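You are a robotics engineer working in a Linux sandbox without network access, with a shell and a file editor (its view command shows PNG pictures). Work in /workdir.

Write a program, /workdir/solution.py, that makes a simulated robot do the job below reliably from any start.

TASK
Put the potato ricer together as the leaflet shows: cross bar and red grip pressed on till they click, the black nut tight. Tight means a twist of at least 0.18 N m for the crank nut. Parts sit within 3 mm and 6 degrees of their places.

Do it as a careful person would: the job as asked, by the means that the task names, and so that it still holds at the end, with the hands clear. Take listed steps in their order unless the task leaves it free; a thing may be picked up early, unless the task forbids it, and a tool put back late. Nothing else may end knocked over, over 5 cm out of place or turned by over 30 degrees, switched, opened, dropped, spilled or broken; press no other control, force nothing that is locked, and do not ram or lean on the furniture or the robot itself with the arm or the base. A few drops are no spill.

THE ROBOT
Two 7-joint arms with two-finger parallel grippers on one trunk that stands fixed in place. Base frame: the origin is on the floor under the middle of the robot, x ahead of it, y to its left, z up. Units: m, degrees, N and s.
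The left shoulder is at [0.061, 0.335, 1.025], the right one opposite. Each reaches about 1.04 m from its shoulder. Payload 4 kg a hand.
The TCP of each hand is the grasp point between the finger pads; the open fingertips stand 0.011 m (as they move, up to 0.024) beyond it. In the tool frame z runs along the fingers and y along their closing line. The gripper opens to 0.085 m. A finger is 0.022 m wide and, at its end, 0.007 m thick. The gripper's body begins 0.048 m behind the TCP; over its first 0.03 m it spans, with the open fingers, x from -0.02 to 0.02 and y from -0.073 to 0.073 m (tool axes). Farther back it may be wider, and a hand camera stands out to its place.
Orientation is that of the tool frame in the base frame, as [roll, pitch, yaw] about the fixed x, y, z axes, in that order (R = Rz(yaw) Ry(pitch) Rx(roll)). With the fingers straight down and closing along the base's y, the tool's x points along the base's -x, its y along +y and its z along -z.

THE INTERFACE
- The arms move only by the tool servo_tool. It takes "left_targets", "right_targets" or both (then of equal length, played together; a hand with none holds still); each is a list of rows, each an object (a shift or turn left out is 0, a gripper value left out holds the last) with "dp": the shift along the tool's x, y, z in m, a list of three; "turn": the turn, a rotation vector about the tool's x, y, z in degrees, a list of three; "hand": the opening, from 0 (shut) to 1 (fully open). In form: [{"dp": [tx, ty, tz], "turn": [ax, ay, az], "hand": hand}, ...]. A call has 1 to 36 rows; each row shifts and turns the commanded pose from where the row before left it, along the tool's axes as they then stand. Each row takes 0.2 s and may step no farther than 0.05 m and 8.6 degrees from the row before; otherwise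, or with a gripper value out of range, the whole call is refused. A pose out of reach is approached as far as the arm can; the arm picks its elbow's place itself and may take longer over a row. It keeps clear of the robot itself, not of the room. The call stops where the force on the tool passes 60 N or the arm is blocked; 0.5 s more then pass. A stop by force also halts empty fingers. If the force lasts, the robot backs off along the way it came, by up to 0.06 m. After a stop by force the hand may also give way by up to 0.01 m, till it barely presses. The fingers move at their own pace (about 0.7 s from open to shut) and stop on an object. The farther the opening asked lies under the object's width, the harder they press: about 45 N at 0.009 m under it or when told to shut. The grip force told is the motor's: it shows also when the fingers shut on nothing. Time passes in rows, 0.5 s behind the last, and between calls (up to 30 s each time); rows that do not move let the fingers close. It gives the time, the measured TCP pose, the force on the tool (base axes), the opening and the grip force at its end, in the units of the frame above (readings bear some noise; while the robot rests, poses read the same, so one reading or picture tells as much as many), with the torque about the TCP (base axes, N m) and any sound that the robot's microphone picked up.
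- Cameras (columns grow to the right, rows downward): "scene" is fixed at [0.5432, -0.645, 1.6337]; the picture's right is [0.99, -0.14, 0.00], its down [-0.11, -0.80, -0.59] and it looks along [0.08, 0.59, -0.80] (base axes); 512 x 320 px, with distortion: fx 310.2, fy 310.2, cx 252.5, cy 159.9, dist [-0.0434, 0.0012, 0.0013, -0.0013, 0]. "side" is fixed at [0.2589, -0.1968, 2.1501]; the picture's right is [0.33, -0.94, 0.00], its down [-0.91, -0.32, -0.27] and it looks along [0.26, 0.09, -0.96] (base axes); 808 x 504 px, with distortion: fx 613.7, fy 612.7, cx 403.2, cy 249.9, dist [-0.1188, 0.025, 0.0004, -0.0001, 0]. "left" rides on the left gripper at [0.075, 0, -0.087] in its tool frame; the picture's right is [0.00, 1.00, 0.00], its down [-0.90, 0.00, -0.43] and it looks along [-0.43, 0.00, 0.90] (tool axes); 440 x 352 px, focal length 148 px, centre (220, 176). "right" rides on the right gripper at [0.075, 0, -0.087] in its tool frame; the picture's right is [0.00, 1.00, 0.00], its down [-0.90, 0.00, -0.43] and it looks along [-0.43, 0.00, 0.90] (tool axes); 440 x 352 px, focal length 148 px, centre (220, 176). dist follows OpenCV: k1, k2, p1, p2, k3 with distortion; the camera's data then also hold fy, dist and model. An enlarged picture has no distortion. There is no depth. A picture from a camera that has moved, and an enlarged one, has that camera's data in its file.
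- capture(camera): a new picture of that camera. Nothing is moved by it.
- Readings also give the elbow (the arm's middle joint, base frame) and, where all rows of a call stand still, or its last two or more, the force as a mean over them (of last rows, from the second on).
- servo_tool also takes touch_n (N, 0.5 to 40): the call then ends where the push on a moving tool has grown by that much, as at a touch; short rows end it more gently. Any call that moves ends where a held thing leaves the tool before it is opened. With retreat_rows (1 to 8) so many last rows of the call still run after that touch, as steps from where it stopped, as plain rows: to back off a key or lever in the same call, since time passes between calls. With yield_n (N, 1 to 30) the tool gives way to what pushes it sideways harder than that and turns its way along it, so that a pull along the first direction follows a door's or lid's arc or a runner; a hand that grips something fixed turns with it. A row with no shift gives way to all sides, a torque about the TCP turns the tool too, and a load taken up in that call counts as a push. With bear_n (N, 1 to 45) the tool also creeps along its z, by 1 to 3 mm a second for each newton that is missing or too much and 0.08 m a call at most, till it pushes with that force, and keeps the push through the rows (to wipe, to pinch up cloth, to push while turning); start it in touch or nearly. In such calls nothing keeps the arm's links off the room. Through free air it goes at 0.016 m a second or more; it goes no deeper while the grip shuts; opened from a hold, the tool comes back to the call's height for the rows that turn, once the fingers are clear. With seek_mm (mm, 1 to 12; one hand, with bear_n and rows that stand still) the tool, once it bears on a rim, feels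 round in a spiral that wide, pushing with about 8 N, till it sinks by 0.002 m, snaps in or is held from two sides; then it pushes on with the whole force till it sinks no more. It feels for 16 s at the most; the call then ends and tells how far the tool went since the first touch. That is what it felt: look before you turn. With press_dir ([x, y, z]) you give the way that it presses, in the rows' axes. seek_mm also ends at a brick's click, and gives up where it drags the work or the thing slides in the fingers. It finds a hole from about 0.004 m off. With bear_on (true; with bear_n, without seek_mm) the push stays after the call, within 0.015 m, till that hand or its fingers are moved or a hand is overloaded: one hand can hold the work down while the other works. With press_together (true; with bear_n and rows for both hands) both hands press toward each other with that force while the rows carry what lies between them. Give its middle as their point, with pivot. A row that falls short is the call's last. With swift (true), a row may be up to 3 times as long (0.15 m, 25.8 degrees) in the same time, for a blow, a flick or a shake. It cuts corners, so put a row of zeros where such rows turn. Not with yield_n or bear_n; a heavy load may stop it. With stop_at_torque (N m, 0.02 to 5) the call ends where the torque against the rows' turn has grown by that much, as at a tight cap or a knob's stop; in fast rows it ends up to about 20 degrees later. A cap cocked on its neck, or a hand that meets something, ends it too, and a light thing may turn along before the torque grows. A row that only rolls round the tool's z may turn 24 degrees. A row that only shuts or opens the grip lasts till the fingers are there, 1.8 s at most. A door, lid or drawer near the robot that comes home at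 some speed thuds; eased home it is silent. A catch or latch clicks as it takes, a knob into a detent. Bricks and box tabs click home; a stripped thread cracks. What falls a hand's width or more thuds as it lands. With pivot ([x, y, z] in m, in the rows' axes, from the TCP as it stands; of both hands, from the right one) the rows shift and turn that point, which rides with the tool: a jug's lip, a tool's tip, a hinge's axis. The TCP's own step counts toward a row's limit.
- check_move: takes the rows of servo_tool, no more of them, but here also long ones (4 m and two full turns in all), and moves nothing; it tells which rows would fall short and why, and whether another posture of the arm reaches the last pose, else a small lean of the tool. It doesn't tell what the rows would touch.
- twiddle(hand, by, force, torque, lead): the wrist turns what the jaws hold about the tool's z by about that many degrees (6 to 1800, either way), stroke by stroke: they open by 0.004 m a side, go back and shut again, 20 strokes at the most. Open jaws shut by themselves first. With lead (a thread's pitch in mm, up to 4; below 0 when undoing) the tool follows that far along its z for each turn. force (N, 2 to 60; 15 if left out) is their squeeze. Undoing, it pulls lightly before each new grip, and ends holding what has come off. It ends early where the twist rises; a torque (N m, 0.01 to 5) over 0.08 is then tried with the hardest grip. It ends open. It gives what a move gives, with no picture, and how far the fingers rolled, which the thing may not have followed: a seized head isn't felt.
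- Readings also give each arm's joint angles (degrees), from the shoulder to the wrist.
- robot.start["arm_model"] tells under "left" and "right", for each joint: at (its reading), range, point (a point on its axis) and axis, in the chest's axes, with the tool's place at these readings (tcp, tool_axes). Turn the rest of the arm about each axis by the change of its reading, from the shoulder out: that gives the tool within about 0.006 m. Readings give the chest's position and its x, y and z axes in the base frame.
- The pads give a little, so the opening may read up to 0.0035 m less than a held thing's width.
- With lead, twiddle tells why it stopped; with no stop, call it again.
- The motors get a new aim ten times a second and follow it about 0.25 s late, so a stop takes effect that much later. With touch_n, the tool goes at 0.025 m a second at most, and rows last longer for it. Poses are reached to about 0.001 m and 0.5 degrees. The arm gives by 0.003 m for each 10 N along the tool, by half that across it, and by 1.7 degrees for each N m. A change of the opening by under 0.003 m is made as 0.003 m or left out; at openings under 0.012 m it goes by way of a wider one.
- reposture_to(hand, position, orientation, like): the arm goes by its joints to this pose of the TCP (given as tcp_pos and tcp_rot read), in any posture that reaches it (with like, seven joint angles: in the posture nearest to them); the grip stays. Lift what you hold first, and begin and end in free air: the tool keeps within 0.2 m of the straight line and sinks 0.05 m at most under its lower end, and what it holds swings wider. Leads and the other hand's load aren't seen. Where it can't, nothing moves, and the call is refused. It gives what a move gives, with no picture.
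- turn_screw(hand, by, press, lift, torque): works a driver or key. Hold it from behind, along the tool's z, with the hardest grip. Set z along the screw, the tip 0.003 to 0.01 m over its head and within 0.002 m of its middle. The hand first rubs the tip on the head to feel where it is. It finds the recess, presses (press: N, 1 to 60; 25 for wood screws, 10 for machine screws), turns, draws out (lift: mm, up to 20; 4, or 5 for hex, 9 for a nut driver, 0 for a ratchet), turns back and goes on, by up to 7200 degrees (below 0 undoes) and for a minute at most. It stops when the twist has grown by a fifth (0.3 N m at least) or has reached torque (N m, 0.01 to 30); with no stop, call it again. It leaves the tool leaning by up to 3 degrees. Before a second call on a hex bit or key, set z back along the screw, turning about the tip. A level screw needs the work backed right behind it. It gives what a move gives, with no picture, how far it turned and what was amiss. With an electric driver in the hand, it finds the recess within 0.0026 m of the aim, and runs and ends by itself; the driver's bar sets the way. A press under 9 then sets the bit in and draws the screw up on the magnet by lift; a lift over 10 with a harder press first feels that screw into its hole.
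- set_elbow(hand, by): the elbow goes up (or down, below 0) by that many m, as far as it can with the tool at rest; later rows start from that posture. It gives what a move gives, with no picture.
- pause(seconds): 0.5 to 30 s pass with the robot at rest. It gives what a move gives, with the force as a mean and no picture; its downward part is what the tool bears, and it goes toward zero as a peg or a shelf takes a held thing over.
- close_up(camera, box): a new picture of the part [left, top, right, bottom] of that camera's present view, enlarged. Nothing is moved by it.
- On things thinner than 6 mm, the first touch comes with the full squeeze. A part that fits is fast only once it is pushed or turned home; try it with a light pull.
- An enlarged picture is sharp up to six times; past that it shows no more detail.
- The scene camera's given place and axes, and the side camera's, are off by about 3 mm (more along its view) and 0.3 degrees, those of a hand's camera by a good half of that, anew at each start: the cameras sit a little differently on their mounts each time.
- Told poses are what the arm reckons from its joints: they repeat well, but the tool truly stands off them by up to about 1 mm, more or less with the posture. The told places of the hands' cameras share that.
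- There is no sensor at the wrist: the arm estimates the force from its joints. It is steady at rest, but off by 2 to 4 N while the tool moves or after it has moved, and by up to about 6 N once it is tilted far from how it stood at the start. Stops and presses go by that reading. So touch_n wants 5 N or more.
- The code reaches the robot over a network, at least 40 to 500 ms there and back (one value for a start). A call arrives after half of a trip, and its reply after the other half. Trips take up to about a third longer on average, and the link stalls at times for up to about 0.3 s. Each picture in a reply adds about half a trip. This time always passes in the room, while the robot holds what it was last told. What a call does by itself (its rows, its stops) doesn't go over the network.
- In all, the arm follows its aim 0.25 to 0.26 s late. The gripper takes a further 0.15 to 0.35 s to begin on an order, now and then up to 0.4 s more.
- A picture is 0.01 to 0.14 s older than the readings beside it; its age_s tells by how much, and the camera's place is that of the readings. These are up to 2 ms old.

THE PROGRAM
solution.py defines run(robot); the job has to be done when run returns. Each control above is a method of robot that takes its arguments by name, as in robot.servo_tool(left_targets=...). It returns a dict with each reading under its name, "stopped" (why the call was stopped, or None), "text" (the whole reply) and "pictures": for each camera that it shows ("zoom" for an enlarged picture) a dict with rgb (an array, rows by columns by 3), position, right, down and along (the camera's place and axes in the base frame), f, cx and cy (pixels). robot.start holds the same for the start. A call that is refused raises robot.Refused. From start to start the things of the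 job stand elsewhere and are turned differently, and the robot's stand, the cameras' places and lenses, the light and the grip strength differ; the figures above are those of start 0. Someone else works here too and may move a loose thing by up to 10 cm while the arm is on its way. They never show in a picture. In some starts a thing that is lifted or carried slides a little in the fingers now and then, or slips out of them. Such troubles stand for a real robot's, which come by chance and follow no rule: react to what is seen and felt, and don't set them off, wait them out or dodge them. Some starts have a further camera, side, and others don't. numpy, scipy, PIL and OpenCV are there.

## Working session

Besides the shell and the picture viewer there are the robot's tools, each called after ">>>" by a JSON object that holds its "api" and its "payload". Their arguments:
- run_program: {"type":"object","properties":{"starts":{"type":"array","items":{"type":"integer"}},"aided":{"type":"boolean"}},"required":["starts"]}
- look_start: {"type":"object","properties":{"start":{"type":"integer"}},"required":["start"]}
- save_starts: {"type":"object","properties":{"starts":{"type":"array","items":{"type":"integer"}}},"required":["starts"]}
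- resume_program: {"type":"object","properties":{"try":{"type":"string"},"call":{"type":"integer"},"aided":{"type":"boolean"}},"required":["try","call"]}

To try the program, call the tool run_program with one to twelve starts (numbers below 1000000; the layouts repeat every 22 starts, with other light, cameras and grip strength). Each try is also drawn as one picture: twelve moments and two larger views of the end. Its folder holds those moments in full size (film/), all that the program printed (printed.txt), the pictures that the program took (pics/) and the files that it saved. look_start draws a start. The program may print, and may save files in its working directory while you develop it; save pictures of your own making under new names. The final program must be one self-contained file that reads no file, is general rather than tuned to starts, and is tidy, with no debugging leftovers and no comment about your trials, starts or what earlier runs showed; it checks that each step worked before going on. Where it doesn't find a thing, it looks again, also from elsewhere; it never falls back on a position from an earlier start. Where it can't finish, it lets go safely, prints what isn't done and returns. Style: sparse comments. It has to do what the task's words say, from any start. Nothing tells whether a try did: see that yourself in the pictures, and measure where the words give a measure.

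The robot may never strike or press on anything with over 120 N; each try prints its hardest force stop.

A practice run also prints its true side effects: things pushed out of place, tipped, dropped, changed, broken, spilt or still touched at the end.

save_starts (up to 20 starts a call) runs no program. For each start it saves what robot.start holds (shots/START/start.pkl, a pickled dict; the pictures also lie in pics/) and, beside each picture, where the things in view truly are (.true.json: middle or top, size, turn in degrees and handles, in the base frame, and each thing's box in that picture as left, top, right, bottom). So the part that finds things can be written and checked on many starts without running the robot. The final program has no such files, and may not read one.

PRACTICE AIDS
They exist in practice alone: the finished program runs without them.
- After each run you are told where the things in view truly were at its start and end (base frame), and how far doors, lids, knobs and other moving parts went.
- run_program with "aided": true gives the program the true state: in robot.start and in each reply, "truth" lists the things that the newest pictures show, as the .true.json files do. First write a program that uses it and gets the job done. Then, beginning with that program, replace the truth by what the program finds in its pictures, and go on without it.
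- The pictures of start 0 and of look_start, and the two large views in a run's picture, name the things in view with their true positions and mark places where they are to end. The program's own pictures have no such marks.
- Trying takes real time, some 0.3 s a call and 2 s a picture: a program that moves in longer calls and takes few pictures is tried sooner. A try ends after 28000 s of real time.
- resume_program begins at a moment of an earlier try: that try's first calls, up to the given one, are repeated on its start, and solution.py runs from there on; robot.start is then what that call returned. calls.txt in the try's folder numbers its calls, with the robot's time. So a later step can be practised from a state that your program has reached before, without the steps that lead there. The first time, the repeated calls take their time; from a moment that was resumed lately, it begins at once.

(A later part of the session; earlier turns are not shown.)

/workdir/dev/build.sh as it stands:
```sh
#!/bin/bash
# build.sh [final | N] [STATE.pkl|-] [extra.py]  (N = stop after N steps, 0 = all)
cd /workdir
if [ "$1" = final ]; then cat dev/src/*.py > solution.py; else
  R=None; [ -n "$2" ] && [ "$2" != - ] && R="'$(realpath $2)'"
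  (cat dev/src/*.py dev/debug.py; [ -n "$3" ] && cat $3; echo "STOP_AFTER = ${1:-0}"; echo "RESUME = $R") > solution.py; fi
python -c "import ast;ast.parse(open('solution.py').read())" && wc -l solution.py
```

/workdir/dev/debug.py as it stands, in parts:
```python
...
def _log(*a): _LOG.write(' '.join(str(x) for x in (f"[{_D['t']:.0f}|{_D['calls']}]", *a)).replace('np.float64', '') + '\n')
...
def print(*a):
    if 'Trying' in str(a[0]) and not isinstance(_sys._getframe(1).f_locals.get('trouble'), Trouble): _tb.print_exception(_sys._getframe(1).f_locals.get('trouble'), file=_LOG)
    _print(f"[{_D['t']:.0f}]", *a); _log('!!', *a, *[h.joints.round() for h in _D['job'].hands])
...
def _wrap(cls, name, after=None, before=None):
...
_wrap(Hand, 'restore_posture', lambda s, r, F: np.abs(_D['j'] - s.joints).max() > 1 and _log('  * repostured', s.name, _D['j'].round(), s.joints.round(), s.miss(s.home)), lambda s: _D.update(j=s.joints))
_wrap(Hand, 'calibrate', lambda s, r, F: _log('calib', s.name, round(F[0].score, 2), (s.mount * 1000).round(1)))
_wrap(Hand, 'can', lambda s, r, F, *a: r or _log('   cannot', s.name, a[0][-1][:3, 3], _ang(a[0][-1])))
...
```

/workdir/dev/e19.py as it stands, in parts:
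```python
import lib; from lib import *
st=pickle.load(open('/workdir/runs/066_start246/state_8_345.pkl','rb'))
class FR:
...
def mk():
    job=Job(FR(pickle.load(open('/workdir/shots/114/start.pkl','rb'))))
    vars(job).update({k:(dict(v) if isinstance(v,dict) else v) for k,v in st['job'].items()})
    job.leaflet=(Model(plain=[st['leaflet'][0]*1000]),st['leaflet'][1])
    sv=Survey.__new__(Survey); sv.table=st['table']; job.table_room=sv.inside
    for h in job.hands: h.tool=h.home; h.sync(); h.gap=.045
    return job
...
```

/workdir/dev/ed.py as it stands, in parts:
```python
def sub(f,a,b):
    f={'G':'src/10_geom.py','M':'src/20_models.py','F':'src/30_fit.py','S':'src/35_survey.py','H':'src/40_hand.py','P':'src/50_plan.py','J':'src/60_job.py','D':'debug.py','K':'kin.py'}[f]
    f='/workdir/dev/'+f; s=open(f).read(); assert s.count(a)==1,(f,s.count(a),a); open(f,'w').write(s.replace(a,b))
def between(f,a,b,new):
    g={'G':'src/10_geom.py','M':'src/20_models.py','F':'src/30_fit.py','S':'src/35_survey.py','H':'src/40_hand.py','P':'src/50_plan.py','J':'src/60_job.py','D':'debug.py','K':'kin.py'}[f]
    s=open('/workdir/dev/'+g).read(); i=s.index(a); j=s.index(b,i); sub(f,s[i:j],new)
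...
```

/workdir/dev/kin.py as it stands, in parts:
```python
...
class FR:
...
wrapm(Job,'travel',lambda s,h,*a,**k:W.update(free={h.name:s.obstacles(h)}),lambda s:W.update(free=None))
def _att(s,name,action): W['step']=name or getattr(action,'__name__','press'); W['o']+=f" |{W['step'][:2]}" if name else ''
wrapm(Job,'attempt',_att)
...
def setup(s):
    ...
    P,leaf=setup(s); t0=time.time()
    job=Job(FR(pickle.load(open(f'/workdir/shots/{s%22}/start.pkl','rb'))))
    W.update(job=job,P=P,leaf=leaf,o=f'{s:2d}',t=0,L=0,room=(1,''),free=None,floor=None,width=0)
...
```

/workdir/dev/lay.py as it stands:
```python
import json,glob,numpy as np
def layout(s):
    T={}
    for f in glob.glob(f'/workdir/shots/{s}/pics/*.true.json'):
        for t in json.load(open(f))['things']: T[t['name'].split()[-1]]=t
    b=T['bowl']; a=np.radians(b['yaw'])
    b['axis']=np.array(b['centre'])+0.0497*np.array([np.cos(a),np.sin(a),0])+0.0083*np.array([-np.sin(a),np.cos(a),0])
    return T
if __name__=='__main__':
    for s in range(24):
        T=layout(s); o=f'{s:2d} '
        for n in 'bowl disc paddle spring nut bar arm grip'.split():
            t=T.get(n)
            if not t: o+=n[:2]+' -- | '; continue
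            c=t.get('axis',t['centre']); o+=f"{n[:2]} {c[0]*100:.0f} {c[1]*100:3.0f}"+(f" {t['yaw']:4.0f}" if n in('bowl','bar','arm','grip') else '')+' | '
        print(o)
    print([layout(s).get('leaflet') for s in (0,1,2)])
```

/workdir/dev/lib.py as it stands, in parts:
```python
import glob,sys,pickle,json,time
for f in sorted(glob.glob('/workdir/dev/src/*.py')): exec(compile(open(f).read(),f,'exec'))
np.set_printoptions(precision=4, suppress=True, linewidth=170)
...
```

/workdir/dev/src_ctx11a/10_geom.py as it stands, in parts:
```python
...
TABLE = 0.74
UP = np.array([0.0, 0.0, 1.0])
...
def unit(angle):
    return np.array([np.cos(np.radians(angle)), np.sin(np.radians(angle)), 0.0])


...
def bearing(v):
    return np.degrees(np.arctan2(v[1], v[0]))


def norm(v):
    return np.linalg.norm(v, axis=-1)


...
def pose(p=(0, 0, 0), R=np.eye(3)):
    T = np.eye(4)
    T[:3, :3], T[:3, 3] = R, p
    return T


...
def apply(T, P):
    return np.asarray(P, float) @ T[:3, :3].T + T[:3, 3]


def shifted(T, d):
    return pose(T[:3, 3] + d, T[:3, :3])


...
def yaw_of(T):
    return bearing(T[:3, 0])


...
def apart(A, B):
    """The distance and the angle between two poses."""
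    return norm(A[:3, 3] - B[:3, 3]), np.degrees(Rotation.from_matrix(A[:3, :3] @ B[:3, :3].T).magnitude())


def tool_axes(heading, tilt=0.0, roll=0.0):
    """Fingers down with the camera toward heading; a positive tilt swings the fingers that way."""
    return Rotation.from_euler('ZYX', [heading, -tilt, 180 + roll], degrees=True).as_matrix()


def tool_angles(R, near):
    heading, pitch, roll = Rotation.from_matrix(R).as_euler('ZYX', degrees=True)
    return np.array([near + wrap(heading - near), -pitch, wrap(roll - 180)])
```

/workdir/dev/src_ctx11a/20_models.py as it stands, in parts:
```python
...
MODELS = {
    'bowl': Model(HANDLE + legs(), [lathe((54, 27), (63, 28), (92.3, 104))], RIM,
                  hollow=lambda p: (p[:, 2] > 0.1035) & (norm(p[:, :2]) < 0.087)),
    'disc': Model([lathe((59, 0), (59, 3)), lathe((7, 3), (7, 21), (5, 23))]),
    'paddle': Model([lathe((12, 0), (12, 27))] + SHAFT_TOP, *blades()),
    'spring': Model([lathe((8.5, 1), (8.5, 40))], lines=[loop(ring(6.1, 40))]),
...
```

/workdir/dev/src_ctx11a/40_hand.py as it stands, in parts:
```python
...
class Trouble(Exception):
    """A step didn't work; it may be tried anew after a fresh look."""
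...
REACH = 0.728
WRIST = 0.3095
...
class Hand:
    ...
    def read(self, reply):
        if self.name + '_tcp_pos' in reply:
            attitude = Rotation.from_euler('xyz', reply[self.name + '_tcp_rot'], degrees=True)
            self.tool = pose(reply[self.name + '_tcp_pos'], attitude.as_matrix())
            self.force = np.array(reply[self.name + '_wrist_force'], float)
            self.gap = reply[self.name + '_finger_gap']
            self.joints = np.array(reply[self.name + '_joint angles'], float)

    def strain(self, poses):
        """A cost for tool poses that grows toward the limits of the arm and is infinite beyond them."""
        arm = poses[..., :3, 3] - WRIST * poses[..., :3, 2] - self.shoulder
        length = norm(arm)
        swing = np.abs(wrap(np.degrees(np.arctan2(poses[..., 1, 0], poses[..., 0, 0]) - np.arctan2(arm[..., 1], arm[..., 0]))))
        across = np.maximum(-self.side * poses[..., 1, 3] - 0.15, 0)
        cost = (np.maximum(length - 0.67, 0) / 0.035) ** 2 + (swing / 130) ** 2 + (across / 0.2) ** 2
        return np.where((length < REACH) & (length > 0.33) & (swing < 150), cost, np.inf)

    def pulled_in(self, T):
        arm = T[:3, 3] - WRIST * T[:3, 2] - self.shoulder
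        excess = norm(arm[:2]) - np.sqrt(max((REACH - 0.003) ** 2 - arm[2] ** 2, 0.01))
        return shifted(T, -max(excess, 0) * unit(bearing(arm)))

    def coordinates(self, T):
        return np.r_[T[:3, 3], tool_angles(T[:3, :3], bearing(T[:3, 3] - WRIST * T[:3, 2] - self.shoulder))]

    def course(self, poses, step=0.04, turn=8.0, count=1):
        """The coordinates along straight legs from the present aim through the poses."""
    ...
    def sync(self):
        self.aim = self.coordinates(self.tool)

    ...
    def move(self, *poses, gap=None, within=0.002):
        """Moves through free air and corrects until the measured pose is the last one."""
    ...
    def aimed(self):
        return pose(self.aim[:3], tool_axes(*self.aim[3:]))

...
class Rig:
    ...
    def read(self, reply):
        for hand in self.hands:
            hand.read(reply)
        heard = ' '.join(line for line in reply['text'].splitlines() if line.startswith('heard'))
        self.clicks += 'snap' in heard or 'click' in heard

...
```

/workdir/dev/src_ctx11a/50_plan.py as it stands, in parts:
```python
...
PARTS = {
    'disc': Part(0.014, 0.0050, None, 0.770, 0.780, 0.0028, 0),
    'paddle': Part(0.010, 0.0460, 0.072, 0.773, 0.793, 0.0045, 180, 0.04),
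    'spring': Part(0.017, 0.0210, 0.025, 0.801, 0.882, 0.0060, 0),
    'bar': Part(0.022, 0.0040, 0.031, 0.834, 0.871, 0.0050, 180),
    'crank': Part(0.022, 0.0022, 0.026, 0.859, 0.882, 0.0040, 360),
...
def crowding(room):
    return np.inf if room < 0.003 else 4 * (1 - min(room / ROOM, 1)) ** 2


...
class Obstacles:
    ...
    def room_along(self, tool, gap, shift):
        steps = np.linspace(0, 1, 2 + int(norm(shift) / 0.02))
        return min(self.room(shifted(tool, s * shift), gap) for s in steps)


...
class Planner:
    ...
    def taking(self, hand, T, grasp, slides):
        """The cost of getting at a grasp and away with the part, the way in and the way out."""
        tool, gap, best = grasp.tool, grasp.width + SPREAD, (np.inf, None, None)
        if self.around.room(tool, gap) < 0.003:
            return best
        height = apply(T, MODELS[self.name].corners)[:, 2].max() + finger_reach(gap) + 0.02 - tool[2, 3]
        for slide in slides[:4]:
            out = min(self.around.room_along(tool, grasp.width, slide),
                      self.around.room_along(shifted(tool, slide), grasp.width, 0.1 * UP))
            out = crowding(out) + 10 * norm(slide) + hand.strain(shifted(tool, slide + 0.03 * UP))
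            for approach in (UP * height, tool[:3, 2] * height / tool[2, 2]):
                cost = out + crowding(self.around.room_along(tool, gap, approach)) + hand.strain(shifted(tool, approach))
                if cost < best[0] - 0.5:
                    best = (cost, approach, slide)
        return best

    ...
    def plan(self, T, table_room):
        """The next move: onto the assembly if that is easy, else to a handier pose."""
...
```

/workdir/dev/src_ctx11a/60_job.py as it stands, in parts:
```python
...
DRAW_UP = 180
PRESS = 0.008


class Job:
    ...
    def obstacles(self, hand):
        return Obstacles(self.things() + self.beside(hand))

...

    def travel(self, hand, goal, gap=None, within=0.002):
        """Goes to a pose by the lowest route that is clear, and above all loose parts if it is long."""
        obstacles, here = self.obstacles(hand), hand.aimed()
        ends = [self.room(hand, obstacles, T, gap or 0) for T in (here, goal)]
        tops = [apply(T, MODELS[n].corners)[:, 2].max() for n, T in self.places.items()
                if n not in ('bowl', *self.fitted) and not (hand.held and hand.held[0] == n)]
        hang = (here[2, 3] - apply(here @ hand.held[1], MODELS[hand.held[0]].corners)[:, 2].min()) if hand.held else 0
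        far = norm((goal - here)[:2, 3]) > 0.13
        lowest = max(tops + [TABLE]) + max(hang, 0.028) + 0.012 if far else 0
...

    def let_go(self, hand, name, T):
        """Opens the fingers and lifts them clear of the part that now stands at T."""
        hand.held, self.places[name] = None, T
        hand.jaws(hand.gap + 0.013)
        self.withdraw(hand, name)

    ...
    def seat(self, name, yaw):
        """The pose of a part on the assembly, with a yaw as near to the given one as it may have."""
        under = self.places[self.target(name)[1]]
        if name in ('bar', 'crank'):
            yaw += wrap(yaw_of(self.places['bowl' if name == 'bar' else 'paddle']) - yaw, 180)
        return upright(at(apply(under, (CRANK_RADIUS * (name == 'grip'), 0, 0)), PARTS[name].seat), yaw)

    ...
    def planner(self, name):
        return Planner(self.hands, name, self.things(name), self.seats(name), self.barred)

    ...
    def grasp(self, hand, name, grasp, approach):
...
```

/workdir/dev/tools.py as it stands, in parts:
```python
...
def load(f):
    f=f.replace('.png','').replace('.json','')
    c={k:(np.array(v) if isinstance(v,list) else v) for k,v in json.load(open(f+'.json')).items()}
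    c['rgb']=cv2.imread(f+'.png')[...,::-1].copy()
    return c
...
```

```bash
cd /workdir/dev; cat > e_tmp.py <<'E'
from ed import *
sub(P,'''        steps = np.linspace(0, 1, 2 + int(norm(shift) / 0.02))
        return min(self.room(shifted(tool, s * shift), gap) for s in steps)
''','''        rooms, share = [self.room(tool, gap)], 0
        while share < 1 and norm(shift) and rooms[-1]:
            share = min(share + max(0.8 * rooms[-1], 0.004) / norm(shift), 1)
            rooms.append(self.room(shifted(tool, share * shift), gap))
        return min(rooms)
''')
between(J,'    def travel(self, hand, goal','    def let_go(','''    def routes(self, hand, start, end):
        """Routes between two poses with a cost for each: the low ones first, but long ones above all loose parts."""
        tops = [apply(T, MODELS[n].corners)[:, 2].max() for n, T in self.places.items()
                if n not in ('bowl', *self.fitted) and not (hand.held and hand.held[0] == n)]
        hang = (start[2, 3] - apply(start @ hand.held[1], MODELS[hand.held[0]].corners)[:, 2].min()) if hand.held else 0
        far = norm((end - start)[:2, 3]) > 0.13
        lowest = max(tops + [TABLE]) + max(hang, 0.028) + 0.012 if far else 0
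        routes, detours = [[end]] if min(start[2, 3], end[2, 3]) >= lowest else [], []
        for height in np.arange(max(lowest, min(start[2, 3], end[2, 3])), 1.2, 0.025):
            up, over = (hand.pulled_in(shifted(T, UP * max(height - T[2, 3], 0))) for T in (start, end))
            a, b = hand.coordinates(up), hand.coordinates(over)
            routes.append([up, hand.pulled_in(pose((a + b)[:3] / 2, tool_axes(*(a + b)[3:] / 2))), over, end])
            detours.append([up, *[hand.pulled_in(pose(c[:3], tool_axes(c[3]))) for c in (a, (a + b) / 2, b)], over, end])
        return [(0.05 * k + extra, route) for extra, kind in ((0, routes), (20, detours)) for k, route in enumerate(kind)]

    @staticmethod
    def clearest(hand, routes, room):
        """The route that keeps best clear of things, as far as its ends allow; None if all are blocked."""
        ends, best = [(T, room(T)) for T in (hand.aimed(), routes[0][1][-1])], (np.inf, None)
        for cost, route in routes:
            for point in hand.course(route, 0.015, 8)[1:]:
                T = pose(point[:3], tool_axes(*point[3:]))
                wish = min(0.02, *(spare - 0.002 + 0.15 * norm((T - end)[:2, 3]) for end, spare in ends))
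                clear = room(T)
                blocked = clear < min(wish, 0.003) - 0.001 or hand.stretch(T) > REACH + 0.008
                cost += np.inf if blocked else (max(wish - clear, 0) / 0.008) ** 2
                if cost >= best[0]:
                    break
            else:
                best = (cost, route)
        return best[1]

    @staticmethod
    def step_aside(hand, tool, room):
        """A pose close by from which the way up is clear of anything that overhangs."""
        def merit(there):
            way = [shifted(tool, share * (there - tool)[:3, 3]) for share in (0.25, 0.5, 0.75)]
            way += [hand.pulled_in(shifted(there, z * UP)) for z in np.arange(0, 0.15, 0.0075)]
            return min(0.01, *map(room, way)) - 0.03 * apart(there, tool)[0] - (hand.stretch(there) > REACH + 0.005)

        ways = [unit(angle) for angle in range(0, 360, 30)] + [-tool[:3, 2]]
        return max([tool] + [shifted(tool, length * way) for length in (0.008, 0.02, 0.04) for way in ways], key=merit)

    def travel(self, hand, goal, gap=None, within=0.002):
        room = functools.partial(self.room, hand, self.obstacles(hand), gap=gap or 0)
        route = self.clearest(hand, self.routes(hand, hand.aimed(), goal), room)
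        if not route:
            start, end = (self.step_aside(hand, T, room) for T in (hand.aimed(), goal))
            route = self.clearest(hand, [(cost, [start, *r, goal]) for cost, r in self.routes(hand, start, end)], room)
        if not route:
            raise Trouble(f'the {hand.name} hand has no free way')
        hand.move(*route, gap=gap, within=within)

''')
sub(H,'''    def strain(self, poses):
        """A cost for tool poses that grows toward the limits of the arm and is infinite beyond them."""
        arm = poses[..., :3, 3] - WRIST * poses[..., :3, 2] - self.shoulder
''','''    def arm(self, poses):
        """The vector from the shoulder to the wrist."""
        return poses[..., :3, 3] - WRIST * poses[..., :3, 2] - self.shoulder

    def strain(self, poses):
        """A cost for tool poses that grows toward the limits of the arm and is infinite beyond them."""
        arm = self.arm(poses)
''')
sub(H,"        arm = T[:3, 3] - WRIST * T[:3, 2] - self.shoulder\n","        arm = self.arm(T)\n")
sub(H,"bearing(T[:3, 3] - WRIST * T[:3, 2] - self.shoulder)","bearing(self.arm(T))")
sub(J,"hand.stretch(T) >","norm(hand.arm(T)) >")
sub(J,"hand.stretch(there) >","norm(hand.arm(there)) >")
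E
python e_tmp.py; cat ed.py; cat >> e19.py <<'E'
    goal=pose((.639,.32,.79),tool_axes(8,60,15))
    def mv(*p,**k):
        print([(T[:3,3].round(3).tolist()) for T in p]); print(np.round([job.room(h,O,pose(c[:3],tool_axes(*c[3:])))*1000 for c in h.course(p,.005,4)]))
    h.move=mv; t=time.time(); job.travel(h,goal); print(time.time()-t)
E
python e19.py | tail -6
```

```text
def sub(f,a,b):
    f={'G':'src/10_geom.py','M':'src/20_models.py','F':'src/30_fit.py','S':'src/35_survey.py','H':'src/40_hand.py','P':'src/50_plan.py','J':'src/60_job.py','D':'debug.py','K':'kin.py'}[f]
    f='/workdir/dev/'+f; s=open(f).read(); assert s.count(a)==1,(f,s.count(a),a); open(f,'w').write(s.replace(a,b))
def between(f,a,b,new):
    g={'G':'src/10_geom.py','M':'src/20_models.py','F':'src/30_fit.py','S':'src/35_survey.py','H':'src/40_hand.py','P':'src/50_plan.py','J':'src/60_job.py','D':'debug.py','K':'kin.py'}[f]
    s=open('/workdir/dev/'+g).read(); i=s.index(a); j=s.index(b,i); sub(f,s[i:j],new)
G,M,F,S,H,P,J,D,K='GMFSHPJDK'
0.24 0.025 0.025 0.7199 0.025
[[0.842, 0.027, 0.792], [0.842, 0.027, 0.865], [0.74, 0.174, 0.865], [0.639, 0.32, 0.865], [0.639, 0.32, 0.79], [0.639, 0.32, 0.79]]
[ 5. 10. 15. 19. 24. 22. 20. 19. 19. 21. 22. 24. 25. 25. 25. 25. 25. 25. 25. 25. 25. 25. 25. 25. 25. 25. 25. 25. 25. 25. 25. 25. 25. 25. 25. 25. 25. 25. 25. 25. 25. 25.
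 25. 25. 24. 23. 22. 21. 22. 22. 24. 25. 25. 25. 25. 25. 25. 25. 25. 25. 24. 23. 22. 22. 21. 21. 20. 20. 20. 20. 21. 22. 24. 25. 25. 25. 25. 25. 25. 25. 25. 25. 25. 25.
 25. 25. 25. 25. 25. 25. 25. 25. 25. 25. 25. 25. 25. 25. 25. 25. 25. 25. 25. 25. 25. 25. 25. 23. 23.]
0.880622148513794
```

```bash
cd /workdir/dev; cat > e_tmp.py <<'E'
from ed import *
sub(J,'''"""The route that keeps best clear of things, as far as its ends allow; None if all are blocked."""''','''"""The route that keeps best clear of things, as far as its ends allow, with its cost; None if all are blocked."""''')
sub(J,"hand.course(route, 0.015, 8)[1:]","hand.course(route, 0.01, 6)[1:]")
sub(J,"cost += np.inf if blocked else (max(wish - clear, 0) / 0.008) ** 2\n","cost += np.inf if blocked else (max(wish - clear, 0) / 0.01) ** 2 + TIGHT_SPOT * (clear < min(wish, 0.005))\n")
sub(J,"        return best[1]\n\n    @staticmethod\n    def step_aside","        return best\n\n    @staticmethod\n    def step_aside")
sub(J,'''        route = self.clearest(hand, self.routes(hand, hand.aimed(), goal), room)
        if not route:
            start, end = (self.step_aside(hand, T, room) for T in (hand.aimed(), goal))
            route = self.clearest(hand, [(cost, [start, *r, goal]) for cost, r in self.routes(hand, start, end)], room)
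''','''        cost, route = self.clearest(hand, self.routes(hand, hand.aimed(), goal), room)
        if cost >= TIGHT_SPOT:
            start, end = (self.step_aside(hand, T, room) for T in (hand.aimed(), goal))
            others = [(c, [start, *r, goal]) for c, r in self.routes(hand, start, end)]
            cost, route = min((cost, route), self.clearest(hand, others, room), key=lambda found: found[0])
''')
sub(J,"PRESS = 0.008\n","PRESS = 0.008\nTIGHT_SPOT = 3\n")
sub(P,'''            out = min(self.around.room_along(tool, grasp.width, slide),
                      self.around.room_along(shifted(tool, slide), grasp.width, 0.1 * UP))
            out = crowding(out) + 10 * norm(slide) + hand.strain(shifted(tool, slide + 0.03 * UP))
''','''            along, lifted, above = (self.around.room_along(shifted(tool, start), grasp.width, way)
                                    for start, way in ((0, slide), (slide, 0.025 * UP), (slide + 0.025 * UP, 0.075 * UP)))
            out = crowding(min(along, lifted, max(above, 0.003))) + 10 * norm(slide) + hand.strain(shifted(tool, slide + 0.03 * UP))
''')
E
python e_tmp.py; python e19.py | tail -5; cat >> kin.py <<'E'
E
sed -i "s|^def _att|wrapm(Job,'routes',lambda s,h,a,b:None)\n_sa=Job.step_aside\ndef _sa2(h,T,room):\n    r=_sa(h,T,room); W['o']+=f' <{apart(r,T)[0]*1000:.0f}>'; return r\nJob.step_aside=staticmethod(_sa2)\ndef _att|" kin.py; (time python kin.py > kin_after.txt) 2>&1 | grep real; diff <(sed 's/ cpu.*//' kin_before.txt) <(sed 's/ cpu.*//' kin_after.txt) | grep '^>' 
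```

```text
[[0.842, 0.027, 0.792], [0.842, 0.027, 0.865], [0.74, 0.174, 0.865], [0.639, 0.32, 0.865], [0.639, 0.32, 0.79], [0.639, 0.32, 0.79]]
[ 5. 10. 15. 19. 24. 22. 20. 19. 19. 21. 22. 24. 25. 25. 25. 25. 25. 25. 25. 25. 25. 25. 25. 25. 25. 25. 25. 25. 25. 25. 25. 25. 25. 25. 25. 25. 25. 25. 25. 25. 25. 25.
 25. 25. 24. 23. 22. 21. 22. 22. 24. 25. 25. 25. 25. 25. 25. 25. 25. 25. 24. 23. 22. 22. 21. 21. 20. 20. 20. 20. 21. 22. 24. 25. 25. 25. 25. 25. 25. 25. 25. 25. 25. 25.
 25. 25. 25. 25. 25. 25. 25. 25. 25. 25. 25. 25. 25. 25. 25. 25. 25. 25. 25. 25. 25. 25. 25. 23. 23.]
0.9371340274810791
real	2m15.277s
>  4 |di r10:1 |pa r10:0 |sp r10:0 |ba r20:1 Pr-0/10:0.2 |cr l10:0 |nu r10:0 [r0 180] |gr r60:23 <20> <0> r-20:7 r-0:0 Pr30/-0:0.1 |bo || room 14 disc L0.731 t468
>  6 |di r10:0 |pa r10:0 |sp r20:0 |ba l-0:8s l10:1 Pl5/10:0.1 |cr l10:0 |nu l10:0 [r7 200] |gr l30:16 <0> <20> r-20:7 l-0:0 Pl-30/-0:0.0 |bo || room 9 grip L0.725 t493
> 10 |di l10:1 |pa r20:1 |sp r20:0 |ba l10:1 Pl-0/10:0.0 |cr l10:0 |nu r20:0 [l0 210] |gr l30:16 r-20:7 l-0:0 Pl-30/-0:0.0 |bo || room 14 disc L0.714 t467
> 15 |di r10:0 |pa r10:0 |sp r10:0 |ba l40:3 Pl-90/10:1.0 |cr l10:0 |nu r10:0 [r0 210] |gr l-20:8 l10:0 Pl-30/10:0.0 |bo || room 14 disc L0.716 t428
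> 16 |di r-0:0 |pa r10:0 |sp r-0:0 |ba l10:9s l20:1 Pl-5/10:0.1 |cr l10:1 |nu l45:9 l10:0 [r0 210] |gr l-20:9 l10:0 Pl-45/-0:0.0 |bo || room 13 nut L0.709 t485
> 19 |di l10:1 |pa r20:1 |sp r20:0 |ba l30:3 Pl-2/10:0.4 |cr l10:0 |nu r20:0 [l14 160] |gr l40:8 r20:0 Pr30/20:0.0 |bo || room 14 paddle L0.728 t495
```

```bash
cd /workdir/dev; nproc; free -g | head -2; for s in 1 2 3 4; do (timeout 560 python kin.py -m $s > kin_m$s.txt 2>&1 &) ; done; sleep 400; grep -h -E '!!|<|Error' kin_m?.txt | cut -c1-420; wc -l kin_m?.txt
```

```text
2
               total        used        free      shared  buff/cache   available
Mem:               3           0           3           0           0           3
 4 |di r10:1 |pa r10:0 |sp r10:0 |ba r20:2 Pr0/10:0.2 |cr l10:0 |nu r10:0 [r0 180] |gr !!rying again: no hand can get at the red grip. !!rying again: no hand can get at the red grip. !!rying again: no hand can get at the red grip. !!rying again: no hand can get at the red grip. !!rying again: no hand can get at the red grip. !!r || room 14 disc L0.728 t366 cpu319
 6 |di r10:0 |pa r10:0 |sp r20:0 |ba l10:8s l10:1 Pl5/10:0.1 |cr l10:0 |nu l10:0 [r7 200] |gr r65:27 <40> <0> r-20:7 r-0:0 Pr30/-0:0.0 |bo || room 10 grip L0.725 t488 cpu33
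20 |di r10:1 <8> <0> |pa r10:1 |sp r10:0 |ba l40:8 Pl6/10:0.3 |cr l20:1 |nu r10:0 [r0 210] |gr l10:12 l-20:7 l-0:0 Pl-30/-0:0.2 |bo || room 13 disc L0.725 t451 cpu19
 0 |di r10:1 |pa r10:0 |sp r10:0 |ba l10:8s r10:1 Pr-20/10:0.4 |cr l20:2 |nu r10:0 [r0 200] |gr l-20:14 <0> <0> l10:0 Pl-30/10:0.1 |bo || room 14 disc L0.730 t460 cpu19
16 |di r-0:0 |pa r20:0 |sp r-0:0 |ba l20:2s Pl-5/10:0.1 |cr l20:2 |nu !!Trying again: no hand can get at the nut. !!Trying again: no hand can get at the nut. !!Trying again: no hand can get at the nut. !!Trying again: no hand can get at the nut. !!Trying again: no hand can get at the nut. !!Trying again: no hand can get at the n || room 14 paddle L0.686 t165 cpu172
 6 |di r10:0 |pa r20:2s |sp r10:0 |ba l-0:8s l10:1 Pl5/10:0.1 |cr l10:0 |nu l10:0 [r0 210] |gr l40:17 <0> <20> r-20:7 l-0:0 Pl-30/-0:0.0 |bo || room 9 grip L0.725 t501 cpu22
    9 kin_m1.txt
   22 kin_m2.txt
   20 kin_m3.txt
   22 kin_m4.txt
   73 total
```

```bash
cd /workdir/dev; pkill -f kin.py; grep -l "get at the nut" kin_m?.txt; cat > e20.py <<'E'
import sys
src=sys.argv.pop(1)
import glob as _g
_og=_g.glob; _g.glob=lambda p,**k:_og(p.replace('/dev/src/',f'/dev/{src}/'),**k)
import lib; from lib import *
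if not hasattr(Job,'step_aside'): Job.step_aside=staticmethod(lambda *a:0); Job.routes=lambda *a:0
import kin
for seed,s,n in ((1,4,'grip'),(int(sys.argv[1]),16,'nut')):
    kin.seed=seed; P,leaf=kin.setup(s)
    job=Job(kin.FR(pickle.load(open(f'/workdir/shots/{s%22}/start.pkl','rb'))))
    job.places=dict(P); job.leaflet=leaf; job.table_room=lambda p:np.minimum(p[:,0]-.46,.62-np.abs(p[:,1]))
    for m in PARTS:
        if m==n: break
        job.places[m]=job.seat(m,0); job.fitted.append(m)
    print(n,apply(P[n],MODELS[n].middle),yaw_of(P[n]),'bowl',P['bowl'][:3,3],yaw_of(P['bowl']))
    try: m=job.planner(n).plan(P[n],job.table_room)[0]; print(m.cost,m.hand.name,tool_angles(m.grasp.tool[:3,:3],0))
    except Trouble as t: print(t)
E
S=$(grep -l "get at the nut" kin_m?.txt | tr -dc 0-9); python e20.py src_ctx11a $S; python e20.py src $S
```

```text
kin_m3.txt
grip [ 0.7703 -0.0046  0.754 ] -109.15056500999822 bowl [0.6693 0.0003 0.74  ] -89.99999999999999
no hand can get at the red grip
nut [ 0.7522 -0.0567  0.749 ] -141.0300364083325 bowl [ 0.6289 -0.0552  0.74  ] -95.0
no hand can get at the nut
grip [ 0.7703 -0.0046  0.754 ] -109.15056500999822 bowl [0.6693 0.0003 0.74  ] -89.99999999999999
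no hand can get at the red grip
nut [ 0.7522 -0.0567  0.749 ] -141.0300364083325 bowl [ 0.6289 -0.0552  0.74  ] -95.0
no hand can get at the nut
```

```bash
cd /workdir/dev; cat > e_tmp.py <<'E'
import pickle
st=pickle.load(open('/workdir/runs/066_start246/state_8_345.pkl','rb'))
st['start']=pickle.load(open('/workdir/shots/114/start.pkl','rb'))
st['hands']=[{},{}]; st['calls']=380
pickle.dump(st,open('st114.pkl','wb'))
from ed import *
sub(D,"_wrap(Hand, 'calibrate'","_sa = Job.step_aside\ndef _sa2(h, T, room):\n    r = _sa(h, T, room); _log('   aside', h.name, T[:3, 3], ((r - T)[:3, 3] * 1000).round()); return r\nJob.step_aside = staticmethod(_sa2)\n_wrap(Hand, 'calibrate'")
E
python e_tmp.py; cat > x11.py <<'E'
def experiment(job):
    job.rig.read(job.rig.robot.pause(seconds=0.5))
    for h in job.hands: h.sync()
    del job.begin
E
./build.sh 0 dev/st114.pkl dev/x11.py
```

```text
2231 solution.py
```

>>> {"api": "resume_program", "payload": {"try": "071_start114", "call": 380, "aided": true}}

```text
start 114: the program ran to its end; ended at 801 s after 114 calls; force stops 0; side effects: none; picture: runs/073_start114/film.png
truly, at the start (base frame, m): ricer bowl middle [0.661, 0.05, 0.792], turned -90.0 degrees; sieve disc middle [0.609, -0.247, 0.751], turned -95.0 degrees; pressing paddle middle [0.778, -0.377, 0.794], turned -75.0 degrees; coil spring middle [0.626, -0.343, 0.76], turned 74.0 degrees; crank arm middle [0.748, 0.346, 0.754], turned -145.0 degrees; cross bar middle [0.52, 0.219, 0.752], turned 82.0 degrees; crank nut middle [0.717, -0.162, 0.749], turned 158.0 degrees; crank grip middle [0.83, -0.005, 0.753], turned -102.0 degrees
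truly, at the end (base frame, m): ricer bowl middle [0.661, 0.05, 0.792], turned -90.0 degrees; sieve disc middle [0.669, 0.001, 0.781], turned -73.0 degrees; pressing paddle middle [0.669, 0.0, 0.827], turned 91.0 degrees; coil spring middle [0.669, 0.0, 0.822], turned -146.0 degrees; crank arm middle [0.669, -0.034, 0.872], turned -90.0 degrees; cross bar middle [0.669, 0.0, 0.845], turned 89.0 degrees; crank nut middle [0.669, -0.001, 0.88], turned 35.0 degrees; crank grip middle [0.669, -0.071, 0.883], turned -105.0 degrees
[795] The potato ricer is put together.
[801] c-p -1 n-p -56 c-b 0 n [ 0.669 -0.001] 0.87 tilt 1 clicks 2 twist 0 cpu 21
```

```bash
cd /workdir; ls runs | tail -3; cut -c1-230 runs/073_start114/log.txt | head -60
```

```text
071_start114
071_start115
073_start114
[628|387] calib left 0.64 [ 73.5  -0.8 -89. ]
[628|388] calib right 0.6 [ 76.6  -1.7 -85.2]
[632|389] STEP 8 grip
[632|393] truth {'arm': ([0.635, -0.001, 0.873], -179.0, 0), 'grip': ([0.83, -0.005, 0.753], -102.0, 85)}
[632|393] survey 4 {'bowl': ([0.667, -0.002], -91, 0), 'grip': ([0.835, 0.013], 66, 83)}
[632|394]   ident right grip [(0.57), (0.57), (0.27), (0.26)] 0.57 seen 1.00 err [-3.6  0.5  1. ] yaw -0.1 tilt 83.0/85 z [0.738, 0.769]
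[632|394] plan grip right cost 25.7 stage [ 0.825 -0.013  0.763] [78. 65.  0.] -> [ 0.606 -0.326  0.752] [-45.  65.   0.] slide [0. 0.]
[648|397]   ident right grip [(0.5), (0.5), (0.24), (0.23)] 0.50 seen 1.00 err [-1.2 -0.5  1. ] yaw -0.1 tilt 83.0/85 z [0.738, 0.769]
[648|398]   inspect grip 0.46 seen 1.00 err [-1.3 -0.8  1. ] yaw -0.1 tilt 83.0/85 z [0.738, 0.769]
[660|404]   held grip 0.53 gain 0.11 gap 0.0281 d [-0.7 -0.4  0.8] rot -3.1 | nominal err [-0.7 -0.7  1. ] yaw 7.9 tilt 83.0/85 z [0.738, 0.769]
[662|405]    aside right [ 0.8269 -0.0143  0.7877] [ 10. -17.   0.]
[662|405]    aside right [ 0.6132 -0.3332  0.7831] [0. 0. 0.]
[670|407]   held grip 0.51 gain 0.01 gap 0.0281 d [-0.8 -0.3  0.8] rot -2.8 | nominal err [-0.6  0.4 -0.2] yaw 7.0 tilt 83.3/86 z [0.759, 0.79]
[673|409]    feel True f [ 0.1 -2.9 -2.6] h -113.7
[676|411] plan grip right cost 7.0 stage [ 0.625 -0.345  0.769] [-45. -20.   0.] -> [ 0.6  -0.32  0.74] [-30.  63.   0.] slide [0. 0.]
[679|414]   ident right grip [(0.38), (0.38), (0.32), (0.32)] 0.38 seen 1.00 err [-0.6  1.8  1. ] yaw 74.0 tilt 83.0/85 z [0.734, 0.772]
[679|415]   inspect grip 0.33 seen 1.00 err [-0.6  1.9  1. ] yaw 74.1 tilt 83.0/85 z [0.734, 0.772]
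[688|420]   held grip 0.47 gain 0.29 gap 0.0274 d [ 0.9 -0.1 -0.5] rot -3.7 | nominal err [-0.9  0.7  1. ] yaw 74.1 tilt 83.0/85 z [0.734, 0.772]
[694|423]   held grip 0.57 gain -0.00 gap 0.0274 d [ 0.7  0.  -0.5] rot -3.6 | nominal err [-0.9  0.5 -1.1] yaw 15.2 tilt 0.3/3 z [0.76, 0.801]
[697|425]    feel True f [-1.2 -3.1 -3.5] h -125.6
[700|427] plan grip right cost 0.0 FINAL [ 0.6  -0.32  0.78] [ 0. -0.  0.] -> [ 0.596 -0.004  0.865] [30. -0.  0.] slide [0. 0.]
[703|430]   ident right grip [(0.62), (0.6), (0.21), (0.21)] 0.60 seen 1.00 err [-1.   1.3  0.3] yaw 15.0 tilt 0.0/0 z [0.74, 0.779]
[703|431]   inspect grip 0.53 seen 1.00 err [-0.9  1.9  0.3] yaw 15.0 tilt 0.0/0 z [0.74, 0.779]
[712|437]   held grip 0.44 gain -0.00 gap 0.0274 d [-0.4 -0.  -0. ] rot -0.1 | nominal err [-0.9  0.9 -0.7] yaw 14.0 tilt 0.0/0 z [0.74, 0.779]
[718|440]   bowl moved 2.9 score 0.56 err [-1.3  0.2] yaw -0.5 tilt 0.0/0 z [0.74, 0.844]
[718|440]   crank 0.45 0.39 ends [(0.45), (0.13), (0.13), (0.12)] err [-1.   0.1  0. ] yaw 0.1 tilt 0.0/0 z [0.859, 0.887]
[718|441]   sight crank 0.35 seen 0.45 d [ 0.5 -1.7] err [-0.5 -0.5  0. ] yaw -1.7 tilt 0.0/0 z [0.859, 0.887]
[718|442]   held grip 0.44 gain 0.00 gap 0.0274 d [-0.3  0.1  0. ] rot 0.1 | nominal err [-0.   0.6 -0.1] yaw 14.0 tilt 0.3/0 z [0.899, 0.938]
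[725|446]    aligned [ 0.45 -0.12 -0.3 ] 0.32deg
[727|447]    feel True f [-0.1 -2.   1.4] h 20.2
[730|450]    aligned [ 0.25 -0.42 -0.  ] 0.33deg
[732|451]    feel True f [-0.8 -2.2  0.9] h -0.3
[732|452]   held grip 0.42 gain 0.00 gap 0.0266 d [-0.6 -0.2  0.1] rot -0.5 | nominal err [-0.5  0.6 -0. ] yaw 14.1 tilt 0.3/0 z [0.865, 0.904]
[735|453]    bear 18 {} f [-2.3 -1.9 17.7] h -1.0
[744|461]    aligned [-0.18  0.09  0.  ] 0.24deg
[746|462]    feel True f [-1.6 -0.2  2.7] [ 0.5993 -0.0004  0.9275]
[748|463]    bear 22 {} f [-0.6  0.  22.2] [ 0.5973 -0.0006  0.9268]
[750|464]    * heard: snap
[750|464]    bear 32 {} f [ 0.9  0.2 31.3] [ 0.597  -0.0005  0.9257]
[755|470] STEP 9 bowl
[768|472]   * repostured right [ -64.   38. -102.   99. -128.  -73.  137.] [-10.   4.  -7. 100.  -1.  54.   4.] ((0.0004582575694955335), (0.14142134726244038))
[768|476] truth {'arm': ([0.636, 0.0, 0.872], -180.0, 1)}
[768|476] survey 4 {'bowl': ([0.671, 0.001], -90, 0)}
[775|479]   bowl moved 3.7 score 0.42 err [-2.6  1.4] yaw -0.1 tilt 0.0/0 z [0.74, 0.844]
[775|480]   crank 0.53 0.25 ends [(0.53), (0.2), (0.17), (0.16)] err [-1.6  0.8  1. ] yaw -0.1 tilt 0.0/1 z [0.857, 0.887]
[775|480]   nut right 0.31 err [-1.2  1.   0. ] yaw 13.6 tilt 0.0/1 z [0.87, 0.889] crank 179.9 err [-1.6  0.8  1. ] yaw -0.1 tilt 0.0/1 z [0.857, 0.887]
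[795|491]   bowl moved 2.2 score 0.44 err [-0.7  0.1] yaw 0.5 tilt 0.0/0 z [0.74, 0.844]
[795|492]   crank 0.59 0.22 ends [(0.59), (0.17), (0.16), (0.15)] err [-1.2 -1.7  1. ] yaw 0.7 tilt 0.0/1 z [0.857, 0.887]
[795|492]   nut right 0.27 err [-1.2  0.2  0. ] yaw -76.3 tilt 0.0/1 z [0.87, 0.889] crank -89.3 err [-1.2 -1.7  1. ] yaw 0.7 tilt 0.0/1 z [0.857, 0.887]
[795|492] !! The potato ricer is put together. [ -9.   4.  -6. 100.  -1.  54.   4.] [ 24.  48. -11.  54.   8.  79.  -4.]
[801|494] !! c-p -1 n-p -56 c-b 0 n [ 0.669 -0.001] 0.87 tilt 1 clicks 2 twist 0 cpu 21 [ -9.   4.  -6. 100.  -1.  54.   4.] [ -6.   4.  -2. 100.  -2.  53.   4.]
```

```bash
cd /workdir; dev/build.sh final; cp solution.py dev/final_v3.py; md5sum solution.py; awk 'length>140' solution.py | wc -l; python -m pyflakes solution.py 2>&1 | head; grep -n -E "open\(|pickle|np\.load|truth" solution.py | head; diff dev/final_v2.py solution.py | grep '^>' | cut -c1-170
```

```text
2068 solution.py
ddc6c9ef8452d5e97e35ca589a8ff74d  solution.py
0
python3.13: No module named pyflakes
>     def arm(self, poses):
>         """The vector from the shoulder to the wrist."""
>         return poses[..., :3, 3] - WRIST * poses[..., :3, 2] - self.shoulder
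> 
>         arm = self.arm(poses)
>         arm = self.arm(T)
>         return np.r_[T[:3, 3], tool_angles(T[:3, :3], bearing(self.arm(T)))]
>         rooms, share = [self.room(tool, gap)], 0
>         while share < 1 and norm(shift) and rooms[-1]:
>             share = min(share + max(0.8 * rooms[-1], 0.004) / norm(shift), 1)
>             rooms.append(self.room(shifted(tool, share * shift), gap))
>         return min(rooms)
>             along, lifted, above = (self.around.room_along(shifted(tool, start), grasp.width, way)
>                                     for start, way in ((0, slide), (slide, 0.025 * UP), (slide + 0.025 * UP, 0.075 * UP)))
>             out = crowding(min(along, lifted, max(above, 0.003))) + 10 * norm(slide) + hand.strain(shifted(tool, slide + 0.03 * UP))
> TIGHT_SPOT = 3
>     def routes(self, hand, start, end):
>         """Routes between two poses with a cost for each: the low ones first, but long ones above all loose parts."""
>         hang = (start[2, 3] - apply(start @ hand.held[1], MODELS[hand.held[0]].corners)[:, 2].min()) if hand.held else 0
>         far = norm((end - start)[:2, 3]) > 0.13
>         routes, detours = [[end]] if min(start[2, 3], end[2, 3]) >= lowest else [], []
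>         for height in np.arange(max(lowest, min(start[2, 3], end[2, 3])), 1.2, 0.025):
>             up, over = (hand.pulled_in(shifted(T, UP * max(height - T[2, 3], 0))) for T in (start, end))
>             routes.append([up, hand.pulled_in(pose((a + b)[:3] / 2, tool_axes(*(a + b)[3:] / 2))), over, end])
>             detours.append([up, *[hand.pulled_in(pose(c[:3], tool_axes(c[3]))) for c in (a, (a + b) / 2, b)], over, end])
>         return [(0.05 * k + extra, route) for extra, kind in ((0, routes), (20, detours)) for k, route in enumerate(kind)]
> 
>     @staticmethod
>     def clearest(hand, routes, room):
>         """The route that keeps best clear of things, as far as its ends allow, with its cost; None if all are blocked."""
>         ends, best = [(T, room(T)) for T in (hand.aimed(), routes[0][1][-1])], (np.inf, None)
>         for cost, route in routes:
>             for point in hand.course(route, 0.01, 6)[1:]:
>                 wish = min(0.02, *(spare - 0.002 + 0.15 * norm((T - end)[:2, 3]) for end, spare in ends))
>                 clear = room(T)
>                 blocked = clear < min(wish, 0.003) - 0.001 or norm(hand.arm(T)) > REACH + 0.008
>                 cost += np.inf if blocked else (max(wish - clear, 0) / 0.01) ** 2 + TIGHT_SPOT * (clear < min(wish, 0.005))
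>         return best
> 
>     @staticmethod
>     def step_aside(hand, tool, room):
>         """A pose close by from which the way up is clear of anything that overhangs."""
>         def merit(there):
>             way = [shifted(tool, share * (there - tool)[:3, 3]) for share in (0.25, 0.5, 0.75)]
>             way += [hand.pulled_in(shifted(there, z * UP)) for z in np.arange(0, 0.15, 0.0075)]
>             return min(0.01, *map(room, way)) - 0.03 * apart(there, tool)[0] - (norm(hand.arm(there)) > REACH + 0.005)
> 
>         ways = [unit(angle) for angle in range(0, 360, 30)] + [-tool[:3, 2]]
>         return max([tool] + [shifted(tool, length * way) for length in (0.008, 0.02, 0.04) for way in ways], key=merit)
> 
>     def travel(self, hand, goal, gap=None, within=0.002):
>         room = functools.partial(self.room, hand, self.obstacles(hand), gap=gap or 0)
>         cost, route = self.clearest(hand, self.routes(hand, hand.aimed(), goal), room)
>         if cost >= TIGHT_SPOT:
>             start, end = (self.step_aside(hand, T, room) for T in (hand.aimed(), goal))
>             others = [(c, [start, *r, goal]) for c, r in self.routes(hand, start, end)]
>             cost, route = min((cost, route), self.clearest(hand, others, room), key=lambda found: found[0])
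>         if not route:
>         hand.move(*route, gap=gap, within=within)
```

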